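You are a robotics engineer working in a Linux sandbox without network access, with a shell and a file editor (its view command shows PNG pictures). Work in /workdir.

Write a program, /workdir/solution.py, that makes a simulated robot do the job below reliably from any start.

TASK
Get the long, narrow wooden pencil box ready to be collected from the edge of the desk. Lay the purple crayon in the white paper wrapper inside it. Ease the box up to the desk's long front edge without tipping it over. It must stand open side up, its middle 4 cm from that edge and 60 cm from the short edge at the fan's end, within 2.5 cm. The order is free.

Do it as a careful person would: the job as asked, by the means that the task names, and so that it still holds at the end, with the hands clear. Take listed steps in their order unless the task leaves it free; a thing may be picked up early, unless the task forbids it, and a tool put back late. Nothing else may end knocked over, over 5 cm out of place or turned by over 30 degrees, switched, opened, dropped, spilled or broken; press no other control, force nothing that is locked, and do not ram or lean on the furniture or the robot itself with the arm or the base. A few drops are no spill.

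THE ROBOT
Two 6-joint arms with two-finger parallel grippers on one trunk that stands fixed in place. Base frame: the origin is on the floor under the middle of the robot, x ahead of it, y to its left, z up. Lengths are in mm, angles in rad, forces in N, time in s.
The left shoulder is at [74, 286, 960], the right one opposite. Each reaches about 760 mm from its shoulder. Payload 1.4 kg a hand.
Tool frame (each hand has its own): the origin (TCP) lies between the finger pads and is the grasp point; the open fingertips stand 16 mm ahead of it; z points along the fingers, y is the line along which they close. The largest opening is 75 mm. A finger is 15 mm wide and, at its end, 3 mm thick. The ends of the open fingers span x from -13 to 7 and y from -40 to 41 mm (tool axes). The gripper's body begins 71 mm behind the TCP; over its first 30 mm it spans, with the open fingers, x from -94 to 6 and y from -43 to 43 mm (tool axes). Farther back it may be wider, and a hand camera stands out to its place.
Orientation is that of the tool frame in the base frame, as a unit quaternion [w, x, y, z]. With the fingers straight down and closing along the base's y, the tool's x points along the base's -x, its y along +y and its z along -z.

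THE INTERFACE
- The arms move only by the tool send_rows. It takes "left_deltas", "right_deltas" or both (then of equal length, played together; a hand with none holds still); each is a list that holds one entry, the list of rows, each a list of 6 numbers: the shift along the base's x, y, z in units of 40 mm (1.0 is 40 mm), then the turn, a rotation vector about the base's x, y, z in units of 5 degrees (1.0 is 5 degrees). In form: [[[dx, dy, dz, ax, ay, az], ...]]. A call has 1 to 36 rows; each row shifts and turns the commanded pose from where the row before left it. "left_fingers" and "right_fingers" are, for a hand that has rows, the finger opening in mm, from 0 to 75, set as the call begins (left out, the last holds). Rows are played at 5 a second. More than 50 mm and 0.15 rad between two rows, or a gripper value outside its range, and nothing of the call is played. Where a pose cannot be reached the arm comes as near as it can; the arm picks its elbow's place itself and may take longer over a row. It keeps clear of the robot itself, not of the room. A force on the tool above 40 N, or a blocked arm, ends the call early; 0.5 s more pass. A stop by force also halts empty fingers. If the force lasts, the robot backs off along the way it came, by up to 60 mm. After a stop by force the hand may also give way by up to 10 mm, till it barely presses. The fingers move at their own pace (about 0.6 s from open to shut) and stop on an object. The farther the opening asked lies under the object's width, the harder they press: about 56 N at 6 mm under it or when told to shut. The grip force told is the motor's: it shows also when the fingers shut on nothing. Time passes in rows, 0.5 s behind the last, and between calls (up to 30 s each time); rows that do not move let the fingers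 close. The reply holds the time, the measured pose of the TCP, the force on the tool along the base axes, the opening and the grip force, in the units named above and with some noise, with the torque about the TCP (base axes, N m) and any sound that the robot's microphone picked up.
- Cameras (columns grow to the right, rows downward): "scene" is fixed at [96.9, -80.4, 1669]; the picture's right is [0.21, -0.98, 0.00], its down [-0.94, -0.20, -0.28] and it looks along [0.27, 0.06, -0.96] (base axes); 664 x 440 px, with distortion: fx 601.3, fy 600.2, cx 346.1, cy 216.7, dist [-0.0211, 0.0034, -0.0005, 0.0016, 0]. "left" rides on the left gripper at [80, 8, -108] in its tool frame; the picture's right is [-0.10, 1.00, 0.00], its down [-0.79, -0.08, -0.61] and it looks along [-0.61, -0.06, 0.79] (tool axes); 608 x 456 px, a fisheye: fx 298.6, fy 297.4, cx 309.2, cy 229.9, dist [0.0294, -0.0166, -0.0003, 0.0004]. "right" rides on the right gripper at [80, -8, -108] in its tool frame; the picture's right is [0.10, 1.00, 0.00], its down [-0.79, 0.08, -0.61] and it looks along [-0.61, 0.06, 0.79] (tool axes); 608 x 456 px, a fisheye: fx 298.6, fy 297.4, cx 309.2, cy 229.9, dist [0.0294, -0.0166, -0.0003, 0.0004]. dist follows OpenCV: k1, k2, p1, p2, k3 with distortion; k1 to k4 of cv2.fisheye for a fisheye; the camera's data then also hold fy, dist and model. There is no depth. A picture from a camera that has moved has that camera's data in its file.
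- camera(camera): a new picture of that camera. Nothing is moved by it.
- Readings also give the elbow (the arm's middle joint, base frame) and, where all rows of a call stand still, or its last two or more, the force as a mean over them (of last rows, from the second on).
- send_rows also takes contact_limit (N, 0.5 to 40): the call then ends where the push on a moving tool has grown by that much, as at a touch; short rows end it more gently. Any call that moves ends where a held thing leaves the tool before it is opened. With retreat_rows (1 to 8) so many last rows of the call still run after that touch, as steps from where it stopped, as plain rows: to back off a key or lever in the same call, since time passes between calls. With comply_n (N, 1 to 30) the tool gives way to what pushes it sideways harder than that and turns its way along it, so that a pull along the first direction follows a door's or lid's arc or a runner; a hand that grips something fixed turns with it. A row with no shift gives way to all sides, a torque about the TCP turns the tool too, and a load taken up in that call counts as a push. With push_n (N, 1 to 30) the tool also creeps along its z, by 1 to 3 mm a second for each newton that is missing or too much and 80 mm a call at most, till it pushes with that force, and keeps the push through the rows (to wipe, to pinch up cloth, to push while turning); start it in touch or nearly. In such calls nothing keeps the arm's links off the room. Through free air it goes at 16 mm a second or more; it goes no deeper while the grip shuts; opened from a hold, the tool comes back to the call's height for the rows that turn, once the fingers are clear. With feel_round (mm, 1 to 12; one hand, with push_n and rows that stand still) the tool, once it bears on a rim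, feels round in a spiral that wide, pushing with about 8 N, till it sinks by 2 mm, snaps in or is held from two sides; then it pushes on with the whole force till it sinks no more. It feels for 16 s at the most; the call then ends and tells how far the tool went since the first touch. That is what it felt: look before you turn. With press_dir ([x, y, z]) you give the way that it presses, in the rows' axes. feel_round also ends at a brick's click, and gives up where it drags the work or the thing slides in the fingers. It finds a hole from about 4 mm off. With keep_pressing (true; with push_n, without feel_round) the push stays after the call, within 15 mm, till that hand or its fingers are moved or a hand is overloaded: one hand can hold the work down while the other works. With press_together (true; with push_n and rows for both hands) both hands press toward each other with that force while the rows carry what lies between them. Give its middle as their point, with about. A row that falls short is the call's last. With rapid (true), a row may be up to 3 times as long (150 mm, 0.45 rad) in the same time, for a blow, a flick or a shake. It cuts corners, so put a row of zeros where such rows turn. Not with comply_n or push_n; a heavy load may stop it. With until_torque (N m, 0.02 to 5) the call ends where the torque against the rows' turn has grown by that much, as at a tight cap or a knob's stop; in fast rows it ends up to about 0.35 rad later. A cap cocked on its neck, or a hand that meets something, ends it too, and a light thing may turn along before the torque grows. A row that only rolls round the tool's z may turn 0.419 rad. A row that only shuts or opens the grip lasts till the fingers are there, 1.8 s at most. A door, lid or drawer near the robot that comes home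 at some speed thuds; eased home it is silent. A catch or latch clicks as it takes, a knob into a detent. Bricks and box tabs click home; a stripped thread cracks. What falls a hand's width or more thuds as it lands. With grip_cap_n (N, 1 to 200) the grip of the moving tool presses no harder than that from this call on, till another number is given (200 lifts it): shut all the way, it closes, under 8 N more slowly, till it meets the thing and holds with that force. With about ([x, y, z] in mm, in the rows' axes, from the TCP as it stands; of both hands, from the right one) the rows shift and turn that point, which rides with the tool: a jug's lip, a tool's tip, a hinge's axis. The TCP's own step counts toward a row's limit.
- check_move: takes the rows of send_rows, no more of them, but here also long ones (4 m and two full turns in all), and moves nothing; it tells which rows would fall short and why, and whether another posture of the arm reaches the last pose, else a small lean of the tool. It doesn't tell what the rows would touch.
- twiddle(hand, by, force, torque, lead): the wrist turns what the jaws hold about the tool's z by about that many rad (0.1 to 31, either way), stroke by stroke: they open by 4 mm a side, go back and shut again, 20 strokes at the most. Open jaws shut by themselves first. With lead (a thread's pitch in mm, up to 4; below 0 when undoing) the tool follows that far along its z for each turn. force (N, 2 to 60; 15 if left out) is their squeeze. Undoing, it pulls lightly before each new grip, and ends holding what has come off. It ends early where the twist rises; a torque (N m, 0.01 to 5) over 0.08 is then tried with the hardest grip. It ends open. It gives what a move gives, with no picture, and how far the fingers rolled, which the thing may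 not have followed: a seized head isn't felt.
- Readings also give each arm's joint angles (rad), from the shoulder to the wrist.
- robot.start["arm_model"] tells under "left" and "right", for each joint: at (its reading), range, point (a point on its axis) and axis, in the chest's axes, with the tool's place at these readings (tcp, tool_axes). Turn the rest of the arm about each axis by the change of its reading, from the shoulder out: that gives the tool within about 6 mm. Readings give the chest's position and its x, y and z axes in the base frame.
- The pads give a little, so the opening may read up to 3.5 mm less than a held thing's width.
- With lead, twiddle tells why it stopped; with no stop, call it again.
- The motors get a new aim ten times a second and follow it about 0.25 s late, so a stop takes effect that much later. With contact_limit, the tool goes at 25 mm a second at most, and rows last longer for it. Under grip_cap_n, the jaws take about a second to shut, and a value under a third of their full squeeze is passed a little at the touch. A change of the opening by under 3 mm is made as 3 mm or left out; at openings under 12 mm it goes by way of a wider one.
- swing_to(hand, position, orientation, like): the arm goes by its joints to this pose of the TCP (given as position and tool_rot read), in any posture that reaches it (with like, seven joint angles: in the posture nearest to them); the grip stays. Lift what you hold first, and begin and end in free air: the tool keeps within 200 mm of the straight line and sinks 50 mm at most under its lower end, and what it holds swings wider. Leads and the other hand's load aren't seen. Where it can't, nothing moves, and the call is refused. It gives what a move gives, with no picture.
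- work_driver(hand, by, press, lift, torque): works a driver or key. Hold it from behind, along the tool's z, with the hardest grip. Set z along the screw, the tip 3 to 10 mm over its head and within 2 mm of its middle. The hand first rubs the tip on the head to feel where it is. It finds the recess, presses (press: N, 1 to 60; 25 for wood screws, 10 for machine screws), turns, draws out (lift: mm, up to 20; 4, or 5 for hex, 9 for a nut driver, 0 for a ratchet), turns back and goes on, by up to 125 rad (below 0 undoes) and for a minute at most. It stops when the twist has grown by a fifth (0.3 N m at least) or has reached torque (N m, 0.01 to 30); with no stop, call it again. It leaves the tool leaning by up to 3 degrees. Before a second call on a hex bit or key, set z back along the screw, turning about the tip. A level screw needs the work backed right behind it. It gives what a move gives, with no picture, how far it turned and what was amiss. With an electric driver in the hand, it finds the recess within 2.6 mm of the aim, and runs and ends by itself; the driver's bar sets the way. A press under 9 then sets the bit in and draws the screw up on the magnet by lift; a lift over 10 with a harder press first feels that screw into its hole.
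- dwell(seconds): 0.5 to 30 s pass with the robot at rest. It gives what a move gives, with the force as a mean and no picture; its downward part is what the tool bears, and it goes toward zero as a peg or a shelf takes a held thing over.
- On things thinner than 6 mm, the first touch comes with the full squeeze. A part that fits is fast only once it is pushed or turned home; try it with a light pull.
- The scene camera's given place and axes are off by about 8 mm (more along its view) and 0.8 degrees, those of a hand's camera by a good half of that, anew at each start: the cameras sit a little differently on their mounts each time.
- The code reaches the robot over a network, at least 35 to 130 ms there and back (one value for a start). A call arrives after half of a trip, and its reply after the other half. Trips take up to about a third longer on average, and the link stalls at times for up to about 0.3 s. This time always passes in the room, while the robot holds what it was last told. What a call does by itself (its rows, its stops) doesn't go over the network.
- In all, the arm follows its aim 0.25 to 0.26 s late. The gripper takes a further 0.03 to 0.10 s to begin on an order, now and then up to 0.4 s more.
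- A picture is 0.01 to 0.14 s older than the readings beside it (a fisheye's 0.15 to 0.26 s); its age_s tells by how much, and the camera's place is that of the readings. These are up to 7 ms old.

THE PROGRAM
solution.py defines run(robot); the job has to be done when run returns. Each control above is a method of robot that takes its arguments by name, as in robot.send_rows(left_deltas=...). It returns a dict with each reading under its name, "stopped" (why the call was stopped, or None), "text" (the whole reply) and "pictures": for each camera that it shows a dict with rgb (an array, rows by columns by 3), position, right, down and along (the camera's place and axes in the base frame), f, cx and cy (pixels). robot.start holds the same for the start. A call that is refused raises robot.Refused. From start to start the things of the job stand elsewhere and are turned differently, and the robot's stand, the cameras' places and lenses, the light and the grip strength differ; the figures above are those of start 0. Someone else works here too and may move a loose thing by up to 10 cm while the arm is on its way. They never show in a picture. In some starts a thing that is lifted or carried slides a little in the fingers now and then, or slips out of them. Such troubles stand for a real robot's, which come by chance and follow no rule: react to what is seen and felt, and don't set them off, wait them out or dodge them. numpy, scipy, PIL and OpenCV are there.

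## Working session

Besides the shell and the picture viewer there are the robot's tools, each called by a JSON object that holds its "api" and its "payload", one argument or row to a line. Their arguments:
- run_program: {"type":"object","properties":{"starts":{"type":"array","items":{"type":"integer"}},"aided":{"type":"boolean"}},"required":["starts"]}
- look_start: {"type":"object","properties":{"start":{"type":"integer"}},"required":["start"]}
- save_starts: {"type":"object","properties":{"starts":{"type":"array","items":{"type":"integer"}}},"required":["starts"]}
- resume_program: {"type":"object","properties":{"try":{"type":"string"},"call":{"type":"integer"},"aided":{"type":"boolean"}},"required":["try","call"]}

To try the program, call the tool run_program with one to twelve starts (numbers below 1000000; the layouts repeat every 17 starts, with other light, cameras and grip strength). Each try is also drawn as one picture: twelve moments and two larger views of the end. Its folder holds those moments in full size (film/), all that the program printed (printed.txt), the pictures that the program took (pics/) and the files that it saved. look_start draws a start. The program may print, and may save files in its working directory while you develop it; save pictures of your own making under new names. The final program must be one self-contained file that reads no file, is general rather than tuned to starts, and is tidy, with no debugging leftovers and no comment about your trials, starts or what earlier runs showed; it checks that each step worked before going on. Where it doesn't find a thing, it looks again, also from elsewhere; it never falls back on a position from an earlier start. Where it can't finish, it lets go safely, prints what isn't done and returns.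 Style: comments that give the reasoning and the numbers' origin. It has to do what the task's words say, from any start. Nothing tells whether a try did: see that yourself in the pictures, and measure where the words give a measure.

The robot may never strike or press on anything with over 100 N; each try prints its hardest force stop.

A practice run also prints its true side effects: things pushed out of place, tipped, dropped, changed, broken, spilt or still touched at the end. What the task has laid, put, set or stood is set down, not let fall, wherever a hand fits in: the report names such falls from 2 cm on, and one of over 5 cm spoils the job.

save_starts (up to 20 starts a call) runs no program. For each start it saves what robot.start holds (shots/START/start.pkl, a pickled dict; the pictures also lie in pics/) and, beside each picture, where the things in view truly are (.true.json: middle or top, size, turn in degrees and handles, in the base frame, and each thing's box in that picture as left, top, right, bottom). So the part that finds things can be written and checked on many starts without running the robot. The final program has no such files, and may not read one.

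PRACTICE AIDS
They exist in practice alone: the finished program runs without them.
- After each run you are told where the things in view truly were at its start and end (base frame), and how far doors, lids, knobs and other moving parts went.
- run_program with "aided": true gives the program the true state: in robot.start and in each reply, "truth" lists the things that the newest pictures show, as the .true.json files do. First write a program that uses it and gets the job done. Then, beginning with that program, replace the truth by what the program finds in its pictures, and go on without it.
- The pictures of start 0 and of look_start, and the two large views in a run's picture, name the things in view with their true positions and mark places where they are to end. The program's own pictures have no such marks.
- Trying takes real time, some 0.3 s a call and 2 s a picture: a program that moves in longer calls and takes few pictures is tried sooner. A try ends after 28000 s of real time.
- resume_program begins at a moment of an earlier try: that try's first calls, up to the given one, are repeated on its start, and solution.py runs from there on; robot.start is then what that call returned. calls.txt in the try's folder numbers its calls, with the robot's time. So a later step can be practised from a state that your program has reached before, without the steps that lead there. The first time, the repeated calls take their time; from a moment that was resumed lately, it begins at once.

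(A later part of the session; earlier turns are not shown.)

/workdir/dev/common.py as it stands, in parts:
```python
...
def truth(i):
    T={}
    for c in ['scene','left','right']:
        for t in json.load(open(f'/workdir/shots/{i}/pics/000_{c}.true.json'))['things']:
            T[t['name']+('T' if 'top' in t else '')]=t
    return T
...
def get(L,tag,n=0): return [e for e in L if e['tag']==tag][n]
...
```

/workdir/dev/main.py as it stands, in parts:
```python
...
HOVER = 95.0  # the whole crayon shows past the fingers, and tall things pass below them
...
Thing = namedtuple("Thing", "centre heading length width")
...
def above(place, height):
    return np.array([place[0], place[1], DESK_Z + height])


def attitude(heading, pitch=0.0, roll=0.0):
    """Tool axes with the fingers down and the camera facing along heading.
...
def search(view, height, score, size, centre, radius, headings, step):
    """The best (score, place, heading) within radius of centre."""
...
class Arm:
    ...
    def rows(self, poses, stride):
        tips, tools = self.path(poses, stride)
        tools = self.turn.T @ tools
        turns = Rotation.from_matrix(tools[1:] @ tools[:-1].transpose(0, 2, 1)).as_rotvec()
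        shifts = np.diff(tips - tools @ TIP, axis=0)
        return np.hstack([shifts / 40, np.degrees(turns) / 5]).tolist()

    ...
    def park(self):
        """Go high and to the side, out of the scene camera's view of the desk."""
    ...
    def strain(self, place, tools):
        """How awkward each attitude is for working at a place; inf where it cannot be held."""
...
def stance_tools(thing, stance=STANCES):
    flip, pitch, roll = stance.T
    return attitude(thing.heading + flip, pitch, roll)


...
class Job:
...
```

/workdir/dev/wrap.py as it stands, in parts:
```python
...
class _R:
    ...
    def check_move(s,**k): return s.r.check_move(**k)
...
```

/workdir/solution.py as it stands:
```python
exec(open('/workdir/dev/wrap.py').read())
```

```bash
cd /workdir; sed -n 328,765p dev/main.py
```

```text
            cost = 0.5 * (((cloud + drift) / spread) ** 2).sum(1) - fits(cloud)
            best = cloud[np.argsort(cost)[:crowd // 8]]
            a, b, c = best[rng.integers(len(best), size=(3, crowd))]
            noise = rng.normal(size=(crowd, 6)) * spread * width * 0.2 * 0.8 ** generation
            cloud = np.vstack([best, a + 0.6 * (b - c) + noise])
        agreement = fits(best[:1])[0] / len(points)
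        view = view.moved(best[0, :3], rot(best[0, 3:]))
        drift += best[0]
    return view, agreement if len(points) >= 6 else 0.0


# ---------------------------------------------------------------- finding the things

class Strips:
    """Mean colours of a rectangle at a given offset from every cell; nan where it is hidden."""

    def __init__(self, image, free, step):
        weight = free.astype(np.float32)
        self.data, self.step = np.dstack([image * weight[..., None], weight]), step
        self.means = {}

    def __call__(self, colour, along, across, length, width):
        key = (*colour, length, width)
        if key not in self.means:
            size = [2 * int(side / self.step / 2) + 1 for side in (length, width)]
            sums = cv2.blur(self.data, size, borderType=cv2.BORDER_CONSTANT)
            share = np.where(sums[..., 3] > 0.3, sums[..., 3], np.float32("nan"))
            self.means[key] = sums[..., :3] @ colour / share
        offset = np.float32([[1, 0, -along / self.step], [0, 1, -across / self.step]])
        return cv2.warpAffine(self.means[key], offset, self.data.shape[1::-1], borderValue=np.nan)


def ridge(before, rim, after):
    # The rim faces the light and is about a quarter brighter than the walls and the desk.
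    return np.nan_to_num(np.tanh((rim - (before + after) / 2) / 0.25), nan=0.1)


def box_ends(strips, scale=1.0):
    end = scale * (BOX_LENGTH - BOX_WALL) / 2
    return np.array([ridge(*(strips(GREEN, s * end + d, 0, 3, 44) for d in (-4.5, 0, 4.5)))
                     for s in (1, -1)])


def box_score(strips):
    """Up to 1 where a bright, thin rim of the box's size runs round a yellowish inside."""
    side = (BOX_WIDTH - BOX_WALL) / 2
    sides = [ridge(*(strips(GREEN, x, s * side + d, 60, 3) for d in (-4.5, 0, 4.5)))
             for s in (1, -1) for x in (-64, 0, 64)]
    inside = np.fmin(strips(YELLOW, -48, 0, 90, 44), strips(YELLOW, 48, 0, 90, 44))
    around = ((0, 55, 200, 14), (0, -55, 200, 14), (125, 0, 14, 50), (-125, 0, 14, 50))
    yellower = np.nan_to_num([np.tanh((inside - strips(YELLOW, *s)) / 0.12) for s in around])
    return (np.mean(sides, 0) + box_ends(strips).mean(0) + yellower.mean(0)) / 3


def crayon_score(strips):
    """Up to 1 where 72 mm of white wrapper lie between a purple point and a purple butt."""
    def flanks(colour, x, length):
        return np.fmax(strips(colour, x, 8.5, length, 4), strips(colour, x, -8.5, length, 4))

    white = np.nan_to_num([np.tanh((strips(BLUE, x, 0, 22, 4) - flanks(BLUE, x, 22)) / 0.5)
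                           for x in (-29, -6, 17)], nan=0.15)
    wrapper = strips(PURPLE, -6, 0, 64, 4)
    point, butt = np.nan_to_num(
        [np.tanh((strips(PURPLE, x, 0, n, 4) - np.fmax(wrapper, flanks(PURPLE, x, n))) / 0.4)
         for x, n in ((35, 9), (-44, 3))], nan=0.1)
    return 0.3 * white.min(0) + 0.2 * white.mean(0) + 0.35 * point + 0.15 * butt


def search(view, height, score, size, centre, radius, headings, step):
    """The best (score, place, heading) within radius of centre."""
    best = (-np.inf, centre, 0.0)
    for heading in headings:
        grid = Grid(centre, heading, radius + size[0], radius + size[1], step)
        scores = score(Strips(*view.flatten(grid, DESK_Z + height), step))
        scores[np.hypot(grid.along, grid.across[:, None]) > radius] = -1
        cell = np.unravel_index(scores.argmax(), scores.shape)
        if scores[cell] > best[0]:
            best = (scores[cell], grid.place(*cell), heading)
    return best


def find_box(view, near, radius, heading=None, least=0.38):
    turns = np.radians(np.arange(-90, 90, 3.0))
    turns = turns if heading is None else heading + turns[np.abs(turns) < 0.2]
    size = (140, 70)
    _, centre, heading = search(view, BOX_HEIGHT, box_score, size, near, radius, turns, 2.5)
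    turns = heading + np.radians(np.arange(-2.5, 2.6, 0.5))
    score, centre, heading = search(view, BOX_HEIGHT, box_score, size, centre, 5, turns, 0.7)
    if score < least:
        return None
    # With neither end in view, the picture says nothing about the place lengthwise.
    if search(view, BOX_HEIGHT, lambda strips: box_ends(strips).max(0), size, centre, 2,
              [heading], 0.7)[0] < 0.3:
        centre = centre + unit(heading) * (unit(heading) @ (near - centre))
    return Thing(centre, heading, BOX_LENGTH, BOX_WIDTH)


def find_crayon(view, centre, radius):
    model = (view, CRAYON_WIDTH / 2, crayon_score, (55, 16))
    _, centre, heading = search(*model, centre, radius, np.radians(np.arange(0, 360, 6.0)), 2)
    score, centre, heading = search(*model, centre, 6,
                                    heading + np.radians(np.arange(-5, 5.1, 1)), 0.5)
    return Thing(centre, heading, CRAYON_LENGTH, CRAYON_WIDTH) if score > 0.55 else None


def chart_lift(chart, box):
    """How much higher the scene camera truly is, from the box's known length as a ruler."""
    scales = np.arange(0.96, 1.041, 0.004)
    scores = [search(chart, BOX_HEIGHT, lambda strips: box_ends(strips, scale).mean(0), (115, 30),
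                     box.centre, 4, [box.heading], 0.35)[0] for scale in scales]
    return (chart.height - BOX_HEIGHT) * (1 / scales[np.argmax(scores)] - 1)


# ---------------------------------------------------------------- finding the edges

def across_grain(chart, near):
    """The heading across the desk, away from the robot: the grain runs along the long edge."""
    grid = Grid(near, 0, 170, 170, 2)
    wood, _ = chart.layers(grid, near)
    down, right = np.gradient(detail(chart.flatten(grid, DESK_Z)[0], wood)[..., 1])
    inner = cv2.erode(wood.astype(np.uint8), np.ones((5, 5), np.uint8)) > 0
    heading = np.angle(((right + 1j * down)[inner] ** 2).sum()) / 2
    return heading if unit(heading) @ near > 0 else wrap(heading + np.pi)


def rise(profile, before, after):
    """At each index, the mean of the values after it less the mean of those before it."""
    kernel = np.repeat([-1 / before, 1 / after], [before, after])
    return np.correlate(np.pad(profile, (before, after - 1), "edge"), kernel)


def front_edge(view, chart, near, inward):
    """The point of the front edge level with near, as a mean over 300 mm of its waves."""
    grid = Grid(near - 120 * unit(inward), inward, 220, 150, 1)
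    (seen, free), (known, there) = view.flatten(grid, DESK_Z), chart.flatten(grid, DESK_Z)
    # The two views agree on the desk top and part ways on whatever lies lower.
    ours, theirs = (detail(image, free & there, 1.5, 8).mean(2) for image in (seen, known))
    agreement = (ours * theirs).sum(0) / np.sqrt((ours ** 2).sum(0) * (theirs ** 2).sum(0) + 1)
    outermost = np.maximum.accumulate(blur(agreement[None], 8)[0])
    rough = grid.place(len(grid.across) // 2, rise(outermost, 40, 40).argmax())
    # Close to there, the top's pale sapwood meets the dark bark of its side.
    best = (0.3, None)
    for heading in inward + np.radians(np.arange(-8, 8.1, 1)):
        grid = Grid(rough + 10 * unit(heading), heading, 28, 150, 1)
        image, free = view.flatten(grid, DESK_Z)
        blue = np.ma.median(np.ma.masked_array(image[..., 2], ~free), 0).filled(np.nan)
        steps = np.nan_to_num(rise(blue, 8, 8))
        if steps.max() > best[0]:
            best = (steps.max(), grid.place(len(grid.across) // 2, steps.argmax()))
    if best[1] is None:
        raise Setback("the front edge does not show")
    return best[1]


def short_edge(view, front, inward):
    """The point of the fan's short edge level with the goal: where the red wood ends for good.

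    The fan stands at the right-hand end for one who faces the desk.
    """
    best = (0.0, None, None)
    for heading in inward - np.pi / 2 + np.radians(np.arange(-6, 6.1, 1)):
        grid = Grid(front + [130, -650] @ frame(inward), heading, 400, 110, 2)
        image, free = view.flatten(grid, DESK_Z)
        red = np.where(free, blur(image[..., 0] - image[..., 2], 1), -1)
        beyond = np.maximum.accumulate(red[:, ::-1], 1)[:, ::-1]
        step = np.tanh((red[:, :-4] - beyond[:, 4:]) / 0.5) * free[:, 4:]
        scores = np.maximum(step, 0).mean(0)
        if scores.max() > best[0]:
            best = (scores.max(), grid.place(len(grid.across) // 2, scores.argmax() + 2), heading)
    score, point, heading = best
    if score < 0.45:
        raise Setback("the short edge does not show")
    return point - (130 - FROM_FRONT) * unit(heading + np.pi / 2)


def measure_goal(view, chart, near, inward):
    """The box's goal and the heading across the desk, from a view of the corner."""
    end = short_edge(view, front_edge(view, chart, near, inward), inward)
    for _ in range(2):
        ahead, left = frame(inward)
        rough = end + FROM_END * left
        one, other = (front_edge(view, chart, rough + 100 * ahead + s * left, inward)
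                      for s in (-90, 90))
        inward = np.arctan2(*(other - one)[::-1]) - np.pi / 2
    ahead, left = frame(inward)
    front = (one + other) / 2
    return front + FROM_FRONT * ahead + (FROM_END - (front - end) @ left) * left, inward


# ---------------------------------------------------------------- the arms

class Chain:
    """An arm's joints, to tell beforehand what it reaches."""

    def __init__(self, model, chest):
        moving = [high > low for low, high in model["range"]]
        self.at, self.range, point, axis = (np.array(model[name])[moving]
                                            for name in ("at", "range", "point", "axis"))
        self.point, self.axis = point + chest, axis / np.linalg.norm(axis, axis=1)[:, None]
        self.tool = Rotation.from_matrix(np.array(model["tool_axes"]).T).as_matrix()
        self.tip = np.array(model["tcp"]) + chest + self.tool @ TIP

    def forward(self, joints):
        turn, shift = np.tile(np.eye(3), (len(joints), 1, 1)), np.zeros((len(joints), 3))
        axes, points = [], []
        for angle, axis, point in zip((joints - self.at).T, self.axis, self.point):
            axes.append(turn @ axis)
            points.append(turn @ point + shift)
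            turn = turn @ rot(angle[:, None] * axis)
            shift = points[-1] - turn @ point
        return turn @ self.tip + shift, turn @ self.tool, np.stack(axes, 1), np.stack(points, 1)

    def room(self, tips, tools):
        """For each pose, how far the tightest joint stays from its stop; -1 out of reach."""
        joints = np.tile(self.at, (len(tips), 1))
        for _ in range(30):
            # Damped least squares, with 300 mm counting as much as 1 rad.
            tip, tool, axes, points = self.forward(joints)
            miss = np.hstack([(tips - tip) / 300,
                              Rotation.from_matrix(tools @ tool.transpose(0, 2, 1)).as_rotvec()])
            effect = np.concatenate([np.cross(axes, tip[:, None] - points) / 300, axes], 2)
            normal = effect @ effect.transpose(0, 2, 1) + 1e-3 * np.eye(6)
            step = np.linalg.solve(normal, effect @ miss[..., None])[..., 0]
            joints += step / np.maximum(1, np.abs(step).max(1, keepdims=True) / 0.4)
            joints[:, :5] = np.clip(joints[:, :5], *self.range[:5].T)
        joints[:, 5] = wrap(joints[:, 5])
        room = np.minimum(joints - self.range[:, 0], self.range[:, 1] - joints).min(1)
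        return np.where(np.linalg.norm(miss, axis=1) < 0.005, room, -1)


class Arm:
    """One arm, steered by the true pose of its fingertips in the chart's frame."""

    def __init__(self, robot, side):
        self.robot, self.side, self.reading = robot, side, robot.start
        self.chain = Chain(robot.start["arm_model"][side], np.array(robot.start["chest position"]))
        self.shoulder = self.chain.point[0, :2]
        self.mount, self.mount_clarity = np.zeros(3), 0.0
        self.holding = False
        self.forget()

    def forget(self):
        """Drop the correction from reading to truth, which holds only near where it was seen."""
        self.shift, self.turn, self.seen_at = np.zeros(3), np.eye(3), None

    @property
    def opening(self):
        return self.reading[self.side + "_opening"]

    def read_pose(self):
        w, x, y, z = self.reading[self.side + "_tool_rot"]
        axes = Rotation.from_quat([x, y, z, w]).as_matrix()
        return np.array(self.reading[self.side + "_position"]) + axes @ TIP, axes

    def pose(self):
        tip, axes = self.read_pose()
        return tip + self.shift, self.turn @ axes

    def height(self):
        return self.pose()[0][2] - DESK_Z

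    def look(self, chart, box):
        """A picture from this hand in the chart's frame; it also renews the correction."""
        view = View(self.robot.camera(camera=self.side)["pictures"][self.side])
        tip, axes = self.read_pose()
        hand = (tip - axes @ TIP, axes, self.opening)
        if self.opening > WIDE - 5:
            mount, clarity = mount_error(view, *hand)
            if clarity > self.mount_clarity:
                self.mount, self.mount_clarity = mount, clarity
        view = view.moved(axes @ self.mount)
        mask_hand(view, *hand)
        lever = tip - view.position
        guesses = [(view, 1.0), (view, 1.5)]
        if self.seen_at and (np.linalg.norm(tip - self.seen_at[0]) < 120
                             and angle_between(axes, self.seen_at[1]) < 0.3):
            guesses.insert(0, (view.moved(self.shift + lever - self.turn @ lever, self.turn), 0.4))
        for guess, doubt in guesses:
            fitted, agreement = register(guess, chart, box, doubt)
            if agreement > 0.15:
                self.turn = fitted.axes @ view.axes.T
                self.shift = fitted.position + self.turn @ lever - tip
                self.seen_at = (tip, axes)
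                return fitted
        raise Setback("the hand's picture does not match the desk")

    def path(self, poses, stride):
        """Poses from here through the given ones, at most stride mm and stride / 270 rad apart."""
        def coordinates(tip, axes):
            # Headings count from the arm's own direction, so the wrist turns the way it can.
            angles = angles_of(axes)
            outward = np.arctan2(*(tip[:2] - self.shoulder)[::-1])
            return np.r_[tip, outward + wrap(angles[0] - outward), angles[1:]]

        stops = [coordinates(*self.pose())]
        for end in (coordinates(*pose) for pose in poses):
            way = end - stops[-1]
            length = max(np.linalg.norm(way[:3]), 270 * np.linalg.norm(way[3:]))
            stops.extend(np.linspace(stops[-1], end, int(length / stride) + 2)[1:])
        stops = np.array(stops)
        return stops[:, :3], attitude(*stops[:, 3:].T)

    def rows(self, poses, stride):
        tips, tools = self.path(poses, stride)
        tools = self.turn.T @ tools
        turns = Rotation.from_matrix(tools[1:] @ tools[:-1].transpose(0, 2, 1)).as_rotvec()
        shifts = np.diff(tips - tools @ TIP, axis=0)
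        return np.hstack([shifts / 40, np.degrees(turns) / 5]).tolist()

    def can_follow(self, poses):
        """Whether the robot, which also keeps clear of its own body, would play this path."""
        reply = self.robot.check_move(**{self.side + "_deltas": [self.rows(poses, 110)]})
        return self.side + " hand would fall short" not in reply

    def send(self, rows, fingers=None, **options):
        if fingers is not None:
            options[self.side + "_fingers"] = fingers
        for first in range(0, len(rows), 36):
            self.reading = self.robot.send_rows(
                **{self.side + "_deltas": [rows[first:first + 36]]}, **options)
            # Pads may read 3.5 mm under a held thing's width; well below that they hold nothing.
            if self.holding and self.opening < 3:
                self.holding = False
                raise Setback("what the hand held has slipped out")
            if self.reading["stopped"]:
                raise Setback(f"the {self.side} arm was stopped: {self.reading['stopped']}")

    def is_at(self, tip, axes, within):
        now, tool = self.pose()
        return np.linalg.norm(now - tip) < within and angle_between(tool, axes) < 0.035

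    def move(self, tip, axes, within=10.0, stride=30.0, fingers=None):
        """Go to a pose through free air; the soft joints may need several goes to get there."""
        for _ in range(4):
            self.send(self.rows([(tip, axes)], stride) + [STILL] * 2, fingers)
            if self.is_at(tip, axes, within):
                return
        if np.linalg.norm(self.pose()[0] - tip) > within + 15:
            raise Setback(f"the {self.side} arm does not get where it should")

    def creep(self, tip, axes, piece=7.0, within=3.0):
        """Keep closely to a straight line, unless something bears the hand on its way down.

        A joint that reverses stands still for up to 20 mm of command, which bends a long move.
        Short pieces, each aimed from where the last one truly ended, keep it straight.
        """
        stops = list(zip(*self.path([(tip, axes)], piece)))[1:]
        for stop in stops + [(tip, axes)] * 3:
            self.send(self.rows([stop], piece / 2))
            borne = self.reading[self.side + "_force"][2] > BUMP
            if self.is_at(tip, axes, within) or (borne and self.pose()[0][2] > stop[0][2] + 4):
                return

    def touch_down(self, place, axes, floor):
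        """Come to rest on what lies below, expected at that height; gives the height reached."""
        # Sight gives the height to about 3 mm; the rest of the way is felt.
        if self.height() > floor + 10:
            self.creep(above(place, floor + 6), axes)
        self.send([STILL] * 7, push_n=TOUCH, press_dir=[0, 0, -1])
        return self.height()

    def set_fingers(self, opening, **options):
        self.send([STILL] * 6, opening, **options)

    def grip(self, width, force):
        self.set_fingers(0, grip_cap_n=force)
        self.holding = width - 4.5 < self.opening < width + 4
        if not self.holding:
            raise Setback("the grip missed")

    def let_go(self):
        """Set down what is held, open just enough to free it and rise straight up."""
        tip, axes = self.pose()
        if self.holding:
            self.touch_down(tip, axes, BOX_WALL)
            self.holding = False
        if self.height() < SKIM - 8:
            self.set_fingers(min(self.opening + 18, WIDE))
            self.creep(above(tip, SKIM), axes, within=8)
        if self.height() < HOVER - 20:
            self.move(above(tip, HOVER), axes, within=25)

    def park(self):
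        """Go high and to the side, out of the scene camera's view of the desk."""
        self.let_go()
        self.forget()
        side = 1 if self.side == "left" else -1
        place = np.array([250, side * 480, DESK_Z + 225])
        if np.linalg.norm(self.pose()[0] - place) > 40:
            self.move(place, attitude(0.0), within=40, fingers=WIDE)

    def strain(self, place, tools):
        """How awkward each attitude is for working at a place; inf where it cannot be held."""
        # The corrections still to come need some 20 mm and 0.12 rad to spare.
        outward = (place - self.shoulder) / np.linalg.norm(place - self.shoulder)
        tips = (above(place + 20 * outward, 0), above(place + 20 * outward, SKIM),
                above(place, HOVER))
        room = self.chain.room(np.repeat(tips, len(tools), 0), np.tile(tools, (3, 1, 1)))
        room = room.reshape(3, -1).min(0)
        return np.where(room > 0.12, 0.35 - np.minimum(room, 0.35), np.inf)


# Ways to hold the hand over a long thing: (half turn, pitch, roll).  A pitch of 10 degrees
# lifts the gripper's overhang above the neighbours; more pitch, or roll, extends the reach.
STANCES = np.radians([(flip, pitch, roll) for flip in (0, 180) for pitch in (10, 0, 20, 30, 40)
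                      for roll in (0, -10, 10, -20, 20)])
LEANING = np.abs(STANCES[:, 1] - np.radians(10)) + 2 * np.abs(STANCES[:, 2])


def stance_tools(thing, stance=STANCES):
    flip, pitch, roll = stance.T
    return attitude(thing.heading + flip, pitch, roll)


def spot_on(thing, offset):
    return thing.centre + offset @ frame(thing.heading)


def finger_room(thing, offset, opening, other):
    """The gap between the other thing and fingers that straddle this one at an offset."""
    # Up to the rim's height a finger is about 40 mm long and, on average, 6 mm thick.
    fingers = Thing(spot_on(thing, offset), thing.heading, 40, opening + 12)
    return gaps(outline(fingers), other).min()


def follow(old, new):
    """A new sighting with its heading taken the same way round as before."""
    return new._replace(heading=old.heading + wrap(new.heading - old.heading, np.pi))


# ---------------------------------------------------------------- the job

class Job:
    def __init__(self, robot):
        self.robot = robot
        self.arms = [Arm(robot, side) for side in ("left", "right")]
        self.chart = self.lift = self.goal = self.inward = self.box = self.crayon = None
        self.blocked = []  # places where the fingers came down on something
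```

```bash
cd /workdir; ls runs/008_start5 runs/008_start5/pics | head -40; tail -30 runs/008_start5/trace.txt | cut -c1-200; cat runs/008_start5/printed.txt | head; tail -5 runs/008_start5/calls.txt | cut -c1-400
```

```text
runs/008_start5:
calls.txt
film
film.png
log.pkl
pics
printed.txt
solution.py
trace.txt

runs/008_start5/pics:
000_left.json
000_left.png
000_right.json
000_right.png
000_scene.json
000_scene.png
004_scene.json
004_scene.png
007_right.json
007_right.png
010_right.json
010_right.png
013_right.json
013_right.png
016_right.json
016_right.png
019_scene.json
019_scene.png
055_scene.json
055_scene.png
091_scene.json
091_scene.png
127_scene.json
127_scene.png
163_scene.json
163_scene.png
199_scene.json
199_scene.png
235_scene.json
 49.1   cannot follow left
 49.1   cannot follow left
 49.1   cannot follow right
 49.1   cannot follow right
 49.1   cannot follow right
 49.1   cannot follow left
 49.1   cannot follow right
 49.1   cannot follow right
 49.1   cannot follow left
 49.1   cannot follow left
 49.1   cannot follow left
 49.1   cannot follow left
 49.1   cannot follow right
 49.1   cannot follow right
 49.1   cannot follow right
 49.1   cannot follow right
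 49.1   cannot follow right
 49.1   cannot follow left
 49.1   cannot follow left
 49.1   cannot follow right
 49.1   cannot follow right
 49.1   cannot follow right
 49.1   cannot follow left
 49.1   cannot follow right
 49.1   cannot follow right
 49.1 EXC Setback('no arm reaches both the crayon and the box')
 49.1   pic 16 scene
 49.7    find pencil box 0.82 [349.8, 40.2] 133.5 vs truth [-6.2, -6.8] -1.5
 51.7    find crayon 0.72 [188.8, 178.6] 123.0 vs truth [-3.2, -3.4] -2.0
 51.7 STOCK lift -3.4350597609561726 ['the crayon is not in the box', 'the box is not at its place by the edge'] boxerr [122.4, 56.2]
Setback: no arm reaches both the crayon and the box
Setback: no arm reaches both the crayon and the box
Setback: no arm reaches both the crayon and the box
Setback: no arm reaches both the crayon and the box
Setback: no arm reaches both the crayon and the box
Setback: no arm reaches both the crayon and the box
Setback: no arm reaches both the crayon and the box
Setback: no arm reaches both the crayon and the box
Setback: no arm reaches both the crayon and the box
Setback: no arm reaches both the crayon and the box
405 83.0 s check_move
406 83.0 s check_move
407 83.0 s check_move
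408 83.1 s check_move
409 83.2 s camera
```

View /workdir/shots/5/pics/000_scene.png

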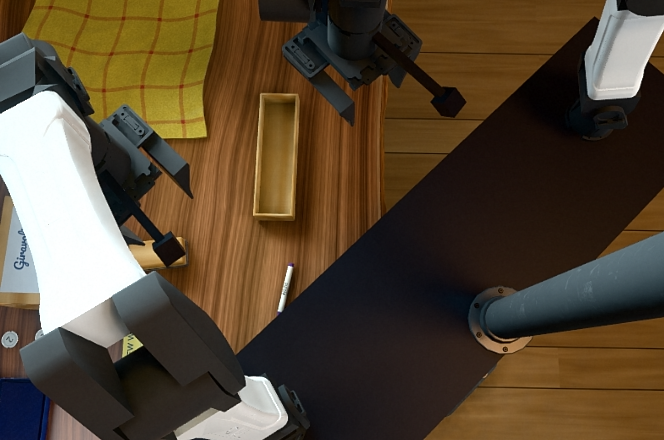

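```bash
cd /workdir; cat > dev/probe.py <<'E'
exec(compile(open('/workdir/dev/main.py').read(),'main.py','exec'))
def run(robot):
    job=Job(robot)
    for a in job.arms: a.park()
    print(robot.start['arm_model']['left'])
    c=Thing(np.array([192.,182]),np.radians(125),92,8)
    F=open('probe.txt','w')
    for arm in job.arms:
      for flip in (0,180):
        for pitch in (-20,-10,0,10,20,30):
          line=[]
          for roll in (-30,-20,-10,0,10,20,30):
            st=np.radians([flip,pitch,roll]);ax=stance_tools(c,st)
            s=arm.strain(c.centre,ax[None])[0]
            if not np.isfinite(s): line.append('  .  ');continue
            r=robot.check_move(**{arm.side+'_deltas':[arm.rows([(above(c.centre,h),ax) for h in (HOVER,0)],110)]})
            ok=arm.side+' hand would fall short' not in r
            line.append('%.2f%s'%(s,'+' if ok else 'x'))
            if not ok: print(arm.side,flip,pitch,roll,r['text'],file=F)
          print(arm.side,flip,pitch,*line)
E
echo "exec(open('/workdir/dev/probe.py').read())" > solution.py
```

```text
(no output)
```

{"api": "run_program", "payload": {
  "starts": [5],
  "aided": true
}}

```text
start 5: the program ran to its end; ended at 10 s after 58 calls; force stops 0; side effects: none; picture: runs/009_start5/film.png
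truly, at the start (base frame, mm): crayon middle [192.0, 182.0, 764.0], turned 125.0 degrees; pencil box top [356.0, 47.0, 764.0], turned 135.0 degrees; pencil box middle [356.0, 47.0, 775.0], turned 135.0 degrees; walnut desk top [318.0, 417.0, 760.0], turned 45.0 degrees; felt board eraser middle [364.0, 279.0, 776.0], turned 53.0 degrees; winding key middle [409.0, 338.0, 796.0], turned to -0.0 degrees (shut 0.0, open 1440.0); music box lid middle [459.0, 388.0, 850.0], turned to -0.0 degrees (shut 0.0, open 100.0); notepad middle [283.0, 368.0, 764.0], turned -43.0 degrees; music box middle [460.0, 389.0, 797.0], turned 45.0 degrees; coin middle [346.0, 474.0, 761.0], turned 45.0 degrees; coin middle [392.0, 484.0, 761.0], turned 75.0 degrees; reading record card middle [180.0, 470.0, 760.0], turned -45.0 degrees; tumbler middle [622.0, 311.0, 806.0], turned -45.0 degrees; coin middle [424.0, 523.0, 761.0], turned 105.0 degrees; ink pad middle [321.0, 576.0, 767.0], turned 45.0 degrees; water jug middle [658.0, 474.0, 865.0], turned 45.0 degrees
truly, at the end (base frame, mm): crayon middle [192.0, 182.0, 764.0], turned 125.0 degrees; pencil box top [356.0, 47.0, 764.0], turned 135.0 degrees; pencil box middle [356.0, 47.0, 775.0], turned 135.0 degrees; walnut desk top [318.0, 417.0, 760.0], turned 45.0 degrees; reading record card middle [180.0, 470.0, 760.0], turned -45.0 degrees; rubber stamp middle [205.0, 601.0, 799.0], turned -33.0 degrees; coin middle [346.0, 474.0, 761.0], turned 45.0 degrees; notepad middle [283.0, 368.0, 764.0], turned -43.0 degrees; ink pad middle [321.0, 576.0, 767.0], turned 45.0 degrees; music box lid middle [459.0, 388.0, 850.0], turned to -0.0 degrees (shut 0.0, open 100.0); coin middle [392.0, 484.0, 761.0], turned 75.0 degrees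; winding key middle [409.0, 338.0, 796.0], turned to -0.0 degrees (shut 0.0, open 1440.0); coin middle [424.0, 523.0, 761.0], turned 105.0 degrees; ink pad lid middle [374.0, 629.0, 772.0], turned to 180.0 degrees (shut 0.0, open 180.0); music box middle [460.0, 389.0, 797.0], turned 45.0 degrees; felt board eraser middle [364.0, 279.0, 776.0], turned 53.0 degrees
truly, parts that move: winding key turns from 0 (shut) to 1440 (open) degrees: -0 at the start, -0 to -0 on the way, -0 at the end; music box lid turns from 0 (shut) to 100 (open) degrees: -0 at the start, -0 to -0 on the way, -0 at the end; ink pad lid turns from 0 (shut) to 180 (open) degrees: 180 at the start, 180 to 180 on the way, 180 at the end
{'at': [0.23981, 0.17122, 0.0, 1.63398, 1.32662, 1.5605, 0.23806], 'range': [[-2.58309, 3.01942], [-1.53589, 2.05949], [0.0, 0.0], [0.03491, 3.05433], [-1.53589, 1.53589], [0.03491, 3.10669], [-2.05949, 2.05949]], 'point': [[60.0, 300.0, -40.9], [79.4, 295.2, 0.0], [79.4, 295.2, 0.0], [123.1, 284.6, 260.1], [368.1, 224.7, 261.6], [407.2, 215.1, 188.0], [369.1, 224.1, 152.3]], 'axis': [[0.0, 0.0, -1.0], [0.2374, 0.9714, 0.0], [0.0, 0.0, 0.0], [0.2374, 0.9714, 0.0], [0.2374, 0.9714, 0.0], [0.9714, -0.2374, 0.0099], [-0.0072, 0.0124, 0.9999]], 'slides': [False, False, False, False, False, False, False], 'tcp': [326.0, 222.5, 21.0], 'tool_axes': [[-1.0, 0.0017, -0.0072], [0.0018, 0.9999, -0.0124], [0.0072, -0.0124, -0.9999]]}
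left 0 -20   .     .     .     .     .     .     .  
left 0 -10   .     .     .     .     .     .     .  
left 0 0   .     .     .     .     .     .     .  
left 0 10   .     .     .     .     .     .     .  
left 0 20   .     .     .     .     .     .     .  
left 0 30   .     .     .     .     .     .     .  
left 180 -20 0.08x 0.01x 0.00x 0.00x 0.00x 0.00x 0.00x
left 180 -10 0.00x 0.00x 0.00x 0.00x 0.00x 0.00x 0.00x
left 180 0 0.00x 0.00x 0.00x 0.00x 0.00x 0.00x 0.00x
left 180 10 0.00x 0.00x 0.00x 0.00x 0.00x 0.00x 0.00x
left 180 20 0.00x 0.00x 0.05x 0.12x 0.15x 0.15x 0.12x
left 180 30 0.00x 0.12x 0.22x   .     .     .     .  
right 0 -20   .     .     .     .     .     .     .  
right 0 -10 0.00x 0.08x   .     .     .     .     .  
right 0 0 0.00x 0.00x 0.07x   .     .     .     .  
right 0 10 0.00x 0.00x 0.00x 0.12x   .     .     .  
right 0 20 0.00x 0.00x 0.00x 0.00x   .     .     .  
right 0 30 0.00x 0.00x 0.00x 0.00x 0.00x   .     .  
right 180 -20   .     .     .     .     .     .     .  
right 180 -10   .     .     .     .     .     .     .  
right 180 0   .     .     .     .     .     .     .  
right 180 10   .     .     .     .     .     .     .  
right 180 20   .     .     .     .     .     .     .  
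right 180 30   .     .     .     .     .     .     .
```

```bash
cd /workdir; cut -c1-700 runs/009_start5/probe.txt | sed -n '1p;4p;11p;18p;25p;32p;40p;45p;50p;54p'
```

```text
left 180 -20 -30 left hand would fall short: row 5 (row 5: the arm would meet the robot's body; short by 77.0 mm and 0.0 rad; another posture of the arm reaches the last pose)
left 180 -20 0 left hand would fall short: row 4, 5 (row 4: the arm would meet the robot's body; short by 9.0 mm and 0.035 rad; no clear posture reaches the last pose from here; it does with the tool turned by [0.052, 0.244, 0.07] rad about the base axes)
left 180 -10 0 left hand would fall short: row 4, 5 (row 4: the arm would meet the robot's body; short by 10.0 mm and 0.035 rad; no clear posture reaches the last pose from here)
left 180 0 0 left hand would fall short: row 4, 5 (row 4: the arm would meet the robot's body; short by 11.0 mm and 0.035 rad; no clear posture reaches the last pose from here)
left 180 10 0 left hand would fall short: row 4, 5 (row 4: the arm would meet the robot's body; short by 14.0 mm and 0.035 rad; no clear posture reaches the last pose from here)
left 180 20 0 left hand would fall short: row 4, 5 (row 4: the arm would meet the robot's body; short by 52.0 mm and 0.157 rad; no clear posture reaches the last pose from here)
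right 0 -10 -20 right hand would fall short: row 7, 8 (row 7: the arm would meet the robot's body; short by 90.0 mm and 0.297 rad; no clear posture reaches the last pose from here)
right 0 10 -20 right hand would fall short: row 7, 8 (row 7: the arm would meet the robot's body; short by 82.0 mm and 0.279 rad; no clear posture reaches the last pose from here)
right 0 20 -10 right hand would fall short: row 7, 8 (row 7: the arm would meet the robot's body; short by 60.0 mm and 0.192 rad; no clear posture reaches the last pose from here)
right 0 30 -10 right hand would fall short: row 7, 8 (row 7: the arm would meet the robot's body; short by 63.0 mm and 0.209 rad; no clear posture reaches the last pose from here)
```

View /workdir/runs/009_start5/film.png

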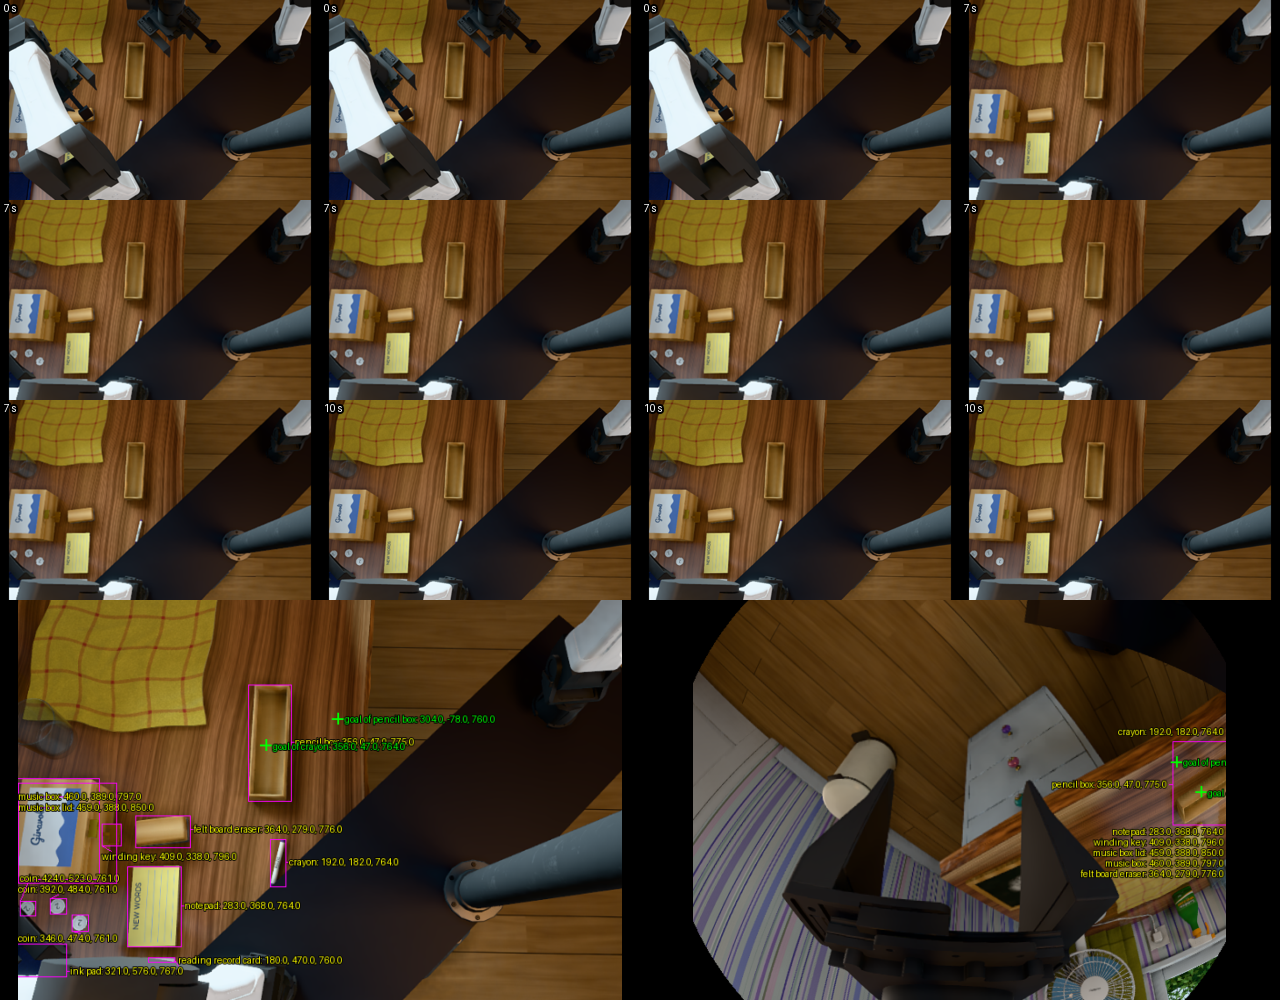

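```bash
cd /workdir/dev; python3 -c "
from common import *
for i in range(17):
    T=truth(i);c=T.get('crayon');b=T.get('pencil box');d=T.get('walnut deskT')
    print(i,c and (c['centre'][:2],c['yaw']),b and (b['centre'][:2],b['yaw']),d and (d['top'][:2],d['yaw']))
"
cd /workdir; cat > dev/probe.py <<'E'
exec(compile(open('/workdir/dev/main.py').read(),'main.py','exec'))
import re
def run(robot):
    job=Job(robot)
    for a in job.arms: a.park()
    F=open('probe.txt','w')
    # smallest x that the fingertips reach on the desk, by heading, pitch and roll
    for arm,y,heads in ((job.arms[0],180,(-90,-70,-55,-30,0)),(job.arms[1],180,(90,110,125)),(job.arms[0],0,(-90,-55))):
      for h in heads:
        for pitch in (-30,-20,-10,0,10):
          line=[]
          for roll in (-20,-10,0):
            ax=attitude(*np.radians([h,pitch,roll if h<=0 else -roll]))
            xs=np.arange(320,119,-10)
            pre=arm.rows([(above((330,y),HOVER),ax),(above((330,y),0),ax)],110)
            rows=pre+[[-0.25,0,0,0,0,0]]*len(xs)
            r=robot.check_move(**{arm.side+'_deltas':[rows]})
            m=re.search(r'\(row (\d+): (.{0,25})',r['text'])
            line.append('%s%s'%(330-10*(int(m.group(1))-len(pre)-1),'b' if 'meet' in m.group(2) else 'r') if m else 'all')
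          print(arm.side,y,h,pitch,*line,file=F)
E
```

```text
0 ([310.0, 42.0], -161.0) ([449.0, -74.0], 135.0) ([389.0, 346.0], 45.0)
1 ([354.0, 2.0], 155.0) ([367.0, 97.0], 135.0) ([354.0, 382.0], 45.0)
2 ([551.0, 123.0], 116.0) ([519.0, -52.0], 90.0) ([820.0, 220.0], 0.0)
3 ([281.0, 124.0], 1.0) ([498.0, 21.0], 135.0) ([424.0, 382.0], 45.0)
4 ([279.0, 259.0], 4.0) ([372.0, 93.0], 135.0) ([389.0, 417.0], 45.0)
5 ([192.0, 182.0], 125.0) ([356.0, 47.0], 135.0) ([318.0, 417.0], 45.0)
6 ([318.0, 194.0], 76.0) ([398.0, -53.0], 135.0) ([389.0, 346.0], 45.0)
7 ([312.0, 194.0], 90.0) ([420.0, 45.0], 135.0) ([318.0, 417.0], 45.0)
8 ([314.0, 226.0], 160.0) ([419.0, -55.0], 135.0) ([389.0, 346.0], 45.0)
9 ([370.0, 148.0], 120.0) ([448.0, -43.0], 135.0) ([389.0, 346.0], 45.0)
10 ([386.0, 34.0], 132.0) ([301.0, 35.0], 135.0) ([354.0, 382.0], 45.0)
11 ([313.0, 71.0], -103.0) ([460.0, 20.0], 135.0) ([424.0, 382.0], 45.0)
12 ([277.0, 319.0], 172.0) ([355.0, 31.0], 135.0) ([354.0, 452.0], 45.0)
13 ([484.0, 78.0], -50.0) ([429.0, -79.0], 135.0) ([389.0, 346.0], 45.0)
14 ([361.0, 136.0], 137.0) ([389.0, -40.0], 135.0) ([354.0, 382.0], 45.0)
15 ([488.0, 100.0], -50.0) ([411.0, -72.0], 135.0) ([389.0, 346.0], 45.0)
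16 ([303.0, 39.0], -74.0) ([431.0, 56.0], 135.0) ([354.0, 382.0], 45.0)
```

{"api": "run_program", "payload": {
  "starts": [5]
}}

```text
start 5: the program ran to its end; ended at 14 s after 152 calls; force stops 0; side effects: none; picture: runs/010_start5/film.png
truly, at the start (base frame, mm): crayon middle [192.0, 182.0, 764.0], turned 125.0 degrees; pencil box top [356.0, 47.0, 764.0], turned 135.0 degrees; pencil box middle [356.0, 47.0, 775.0], turned 135.0 degrees; walnut desk top [318.0, 417.0, 760.0], turned 45.0 degrees; felt board eraser middle [364.0, 279.0, 776.0], turned 53.0 degrees; winding key middle [409.0, 338.0, 796.0], turned to -0.0 degrees (shut 0.0, open 1440.0); music box lid middle [459.0, 388.0, 850.0], turned to -0.0 degrees (shut 0.0, open 100.0); notepad middle [283.0, 368.0, 764.0], turned -43.0 degrees; music box middle [460.0, 389.0, 797.0], turned 45.0 degrees; coin middle [346.0, 474.0, 761.0], turned 45.0 degrees; coin middle [392.0, 484.0, 761.0], turned 75.0 degrees; reading record card middle [180.0, 470.0, 760.0], turned -45.0 degrees; tumbler middle [622.0, 311.0, 806.0], turned -45.0 degrees; coin middle [424.0, 523.0, 761.0], turned 105.0 degrees; ink pad middle [321.0, 576.0, 767.0], turned 45.0 degrees; water jug middle [658.0, 474.0, 865.0], turned 45.0 degrees
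truly, at the end (base frame, mm): crayon middle [192.0, 182.0, 764.0], turned 125.0 degrees; pencil box top [356.0, 47.0, 764.0], turned 135.0 degrees; pencil box middle [356.0, 47.0, 775.0], turned 135.0 degrees; walnut desk top [318.0, 417.0, 760.0], turned 45.0 degrees; reading record card middle [180.0, 470.0, 760.0], turned -45.0 degrees; rubber stamp middle [205.0, 601.0, 799.0], turned -33.0 degrees; coin middle [346.0, 474.0, 761.0], turned 45.0 degrees; notepad middle [283.0, 368.0, 764.0], turned -43.0 degrees; ink pad middle [321.0, 576.0, 767.0], turned 45.0 degrees; music box lid middle [459.0, 388.0, 850.0], turned to -0.0 degrees (shut 0.0, open 100.0); coin middle [392.0, 484.0, 761.0], turned 75.0 degrees; winding key middle [409.0, 338.0, 796.0], turned to -0.0 degrees (shut 0.0, open 1440.0); coin middle [424.0, 523.0, 761.0], turned 105.0 degrees; ink pad lid middle [374.0, 629.0, 772.0], turned to 180.0 degrees (shut 0.0, open 180.0); music box middle [460.0, 389.0, 797.0], turned 45.0 degrees; felt board eraser middle [364.0, 279.0, 776.0], turned 53.0 degrees
truly, parts that move: winding key turns from 0 (shut) to 1440 (open) degrees: -0 at the start, -0 to -0 on the way, -0 at the end; music box lid turns from 0 (shut) to 100 (open) degrees: -0 at the start, -0 to -0 on the way, -0 at the end; ink pad lid turns from 0 (shut) to 180 (open) degrees: 180 at the start, 180 to 180 on the way, 180 at the end
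```

```bash
cd /workdir; cat runs/010_start5/probe.txt
```

```text
left 180 -90 -30 220b 220b 230b
left 180 -90 -20 210b 220b 230b
left 180 -90 -10 210b 220b 230b
left 180 -90 0 200b 210b 230b
left 180 -90 10 200b 210b 230b
left 180 -70 -30 350r 200b 210b
left 180 -70 -20 200b 210b 220b
left 180 -70 -10 200b 210b 220b
left 180 -70 0 200b 210b 230b
left 180 -70 10 200b 220b 230b
left 180 -55 -30 350r 350r 200b
left 180 -55 -20 190b 200b 210b
left 180 -55 -10 190b 200b 210b
left 180 -55 0 200b 210b 220b
left 180 -55 10 200b 220b 230b
left 180 -30 -30 350r 350r 350r
left 180 -30 -20 180b 180b 180b
left 180 -30 -10 180b 190b 190b
left 180 -30 0 190b 200b 200b
left 180 -30 10 240b 210b 210b
left 180 0 -30 160b 160b 150b
left 180 0 -20 160b 160b 160b
left 180 0 -10 170b 170b 170b
left 180 0 0 200b 180b 170b
left 180 0 10 280b 220b 200b
right 180 90 -30 370r 370r 370r
right 180 90 -20 370r 370r 370r
right 180 90 -10 360r 360r 360r
right 180 90 0 360r 360r 350r
right 180 90 10 350r 350r 350r
right 180 110 -30 380r 370r 370r
right 180 110 -20 370r 370r 370r
right 180 110 -10 370r 360r 360r
right 180 110 0 360r 360r 350r
right 180 110 10 360r 350r 350r
right 180 125 -30 380r 370r 370r
right 180 125 -20 370r 370r 360r
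right 180 125 -10 370r 360r 360r
right 180 125 0 360r 360r 350r
right 180 125 10 360r 350r 350r
left 0 -90 -30 360r 360r 350r
left 0 -90 -20 360r 350r 350r
left 0 -90 -10 350r 350r 230b
left 0 -90 0 350r 220b 230b
left 0 -90 10 200b 210b 230b
left 0 -55 -30 360r 360r 360r
left 0 -55 -20 350r 350r 350r
left 0 -55 -10 350r 200b 210b
left 0 -55 0 200b 210b 220b
left 0 -55 10 200b 220b 230b
```

```bash
cd /workdir; cat > dev/probe.py <<'E'
exec(compile(open('/workdir/dev/main.py').read(),'main.py','exec'))
import re,pickle
def run(robot):
    job=Job(robot)
    for a in job.arms: a.park()
    F=open('probe.txt','w');D=[]
    arm=job.arms[0];y=180
    for h in (-90,-70,-55,-40,-25,0):
        for pitch in (-20,-10,0,10):
          line=[]
          for roll in (-20,-10,0):
            ax=attitude(*np.radians([h,pitch,roll]))
            for z in (0,22,43,70,95):
              xs=np.arange(28)
              pre=arm.rows([(above((280,y),HOVER),ax),(above((280,y),z),ax)],110)
              rows=pre+[[-0.125,0,0,0,0,0]]*len(xs)
              r=robot.check_move(**{arm.side+'_deltas':[rows]})
              m=re.search(r'\(row (\d+): (.{0,25})',r['text'])
              x=280-5*(int(m.group(1))-len(pre)-1) if m else 140
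              line.append('%s%s'%(x,' ' if not m or 'meet' in m.group(2) else 'r'))
              if m and 'meet' in m.group(2): D.append((h,pitch,roll,z,x))
            line.append('|')
          print('%4d %3d '%(h,pitch),*line,file=F)
    pickle.dump(D,open('D.pkl','wb'))
E
```

```text
(no output)
```

{"api": "run_program", "payload": {
  "starts": [5],
  "aided": true
}}

```text
start 5: the program ran to its end; ended at 25 s after 362 calls; force stops 0; side effects: none; picture: runs/011_start5/film.png
truly, at the start (base frame, mm): crayon middle [192.0, 182.0, 764.0], turned 125.0 degrees; pencil box top [356.0, 47.0, 764.0], turned 135.0 degrees; pencil box middle [356.0, 47.0, 775.0], turned 135.0 degrees; walnut desk top [318.0, 417.0, 760.0], turned 45.0 degrees; felt board eraser middle [364.0, 279.0, 776.0], turned 53.0 degrees; winding key middle [409.0, 338.0, 796.0], turned to -0.0 degrees (shut 0.0, open 1440.0); music box lid middle [459.0, 388.0, 850.0], turned to -0.0 degrees (shut 0.0, open 100.0); notepad middle [283.0, 368.0, 764.0], turned -43.0 degrees; music box middle [460.0, 389.0, 797.0], turned 45.0 degrees; coin middle [346.0, 474.0, 761.0], turned 45.0 degrees; coin middle [392.0, 484.0, 761.0], turned 75.0 degrees; reading record card middle [180.0, 470.0, 760.0], turned -45.0 degrees; tumbler middle [622.0, 311.0, 806.0], turned -45.0 degrees; coin middle [424.0, 523.0, 761.0], turned 105.0 degrees; ink pad middle [321.0, 576.0, 767.0], turned 45.0 degrees; water jug middle [658.0, 474.0, 865.0], turned 45.0 degrees
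truly, at the end (base frame, mm): crayon middle [192.0, 182.0, 764.0], turned 125.0 degrees; pencil box top [356.0, 47.0, 764.0], turned 135.0 degrees; pencil box middle [356.0, 47.0, 775.0], turned 135.0 degrees; walnut desk top [318.0, 417.0, 760.0], turned 45.0 degrees; reading record card middle [180.0, 470.0, 760.0], turned -45.0 degrees; rubber stamp middle [205.0, 601.0, 799.0], turned -33.0 degrees; coin middle [346.0, 474.0, 761.0], turned 45.0 degrees; notepad middle [283.0, 368.0, 764.0], turned -43.0 degrees; ink pad middle [321.0, 576.0, 767.0], turned 45.0 degrees; music box lid middle [459.0, 388.0, 850.0], turned to -0.0 degrees (shut 0.0, open 100.0); coin middle [392.0, 484.0, 761.0], turned 75.0 degrees; winding key middle [409.0, 338.0, 796.0], turned to -0.0 degrees (shut 0.0, open 1440.0); coin middle [424.0, 523.0, 761.0], turned 105.0 degrees; ink pad lid middle [374.0, 629.0, 772.0], turned to 180.0 degrees (shut 0.0, open 180.0); music box middle [460.0, 389.0, 797.0], turned 45.0 degrees; felt board eraser middle [364.0, 279.0, 776.0], turned 53.0 degrees
truly, parts that move: winding key turns from 0 (shut) to 1440 (open) degrees: -0 at the start, -0 to -0 on the way, -0 at the end; music box lid turns from 0 (shut) to 100 (open) degrees: -0 at the start, -0 to -0 on the way, -0 at the end; ink pad lid turns from 0 (shut) to 180 (open) degrees: 180 at the start, 180 to 180 on the way, 180 at the end
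```

```bash
cd /workdir; cat runs/011_start5/probe.txt
```

```text
 -90 -20  210  210  210  200  140  | 220  220  220  205  140  | 225  225  225  215  205  |
 -90 -10  205  205  200  200  140  | 215  215  210  205  140  | 225  225  225  210  205  |
 -90   0  200  200  200  200  140  | 215  210  205  205  140  | 225  225  220  210  205  |
 -90  10  200  200  200  200  140  | 215  210  210  205  140  | 225  225  220  210  205  |
 -70 -20  195  200  200  200  140  | 205  205  200  205  140  | 215  215  210  205  205  |
 -70 -10  195  200  200  200  140  | 205  205  205  205  140  | 220  220  215  205  205  |
 -70   0  200  200  200  200  140  | 210  210  205  205  140  | 225  225  215  205  205  |
 -70  10  200  200  200  200  140  | 215  215  210  205  140  | 230  230  220  210  205  |
 -55 -20  190  195  195  195  140  | 195  200  200  200  140  | 205  205  200  200  200  |
 -55 -10  190  200  200  200  140  | 200  200  200  200  140  | 210  210  205  200  200  |
 -55   0  195  200  200  200  140  | 205  205  200  200  155  | 220  220  210  205  200  |
 -55  10  205  200  200  200  155  | 215  210  205  200  170  | 225  225  220  205  200  |
 -40 -20  185  190  190  190  145  | 185  190  195  195  145  | 190  190  195  195  195  |
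 -40 -10  185  195  195  195  145  | 190  195  195  195  145  | 200  200  195  195  195  |
 -40   0  190  195  195  195  170  | 200  200  195  195  175  | 210  210  205  195  195  |
 -40  10  220  200  195  195  190  | 210  210  200  200  200  | 220  220  210  210  205  |
 -25 -20  175  185  185  185  155  | 175  185  185  185  155  | 180  185  185  185  185  |
 -25 -10  180  185  185  185  155  | 180  185  185  185  155  | 185  185  185  185  185  |
 -25   0  185  185  185  190  185  | 190  190  185  185  180  | 195  195  195  190  185  |
 -25  10  245  195  195  215  215  | 205  200  195  210  210  | 210  205  200  205  200  |
   0 -20  165  170  170  170  170  | 160  170  170  170  170  | 160  165  170  170  170  |
   0 -10  165  170  175  175  170  | 165  170  170  170  170  | 165  170  170  170  170  |
   0   0  200  180  175  195  170  | 185  170  170  170  170  | 170  170  170  170  170  |
   0  10  275  215  195  190  200  | 220  200  180  175  170  | 205  185  180  175  170  |
```

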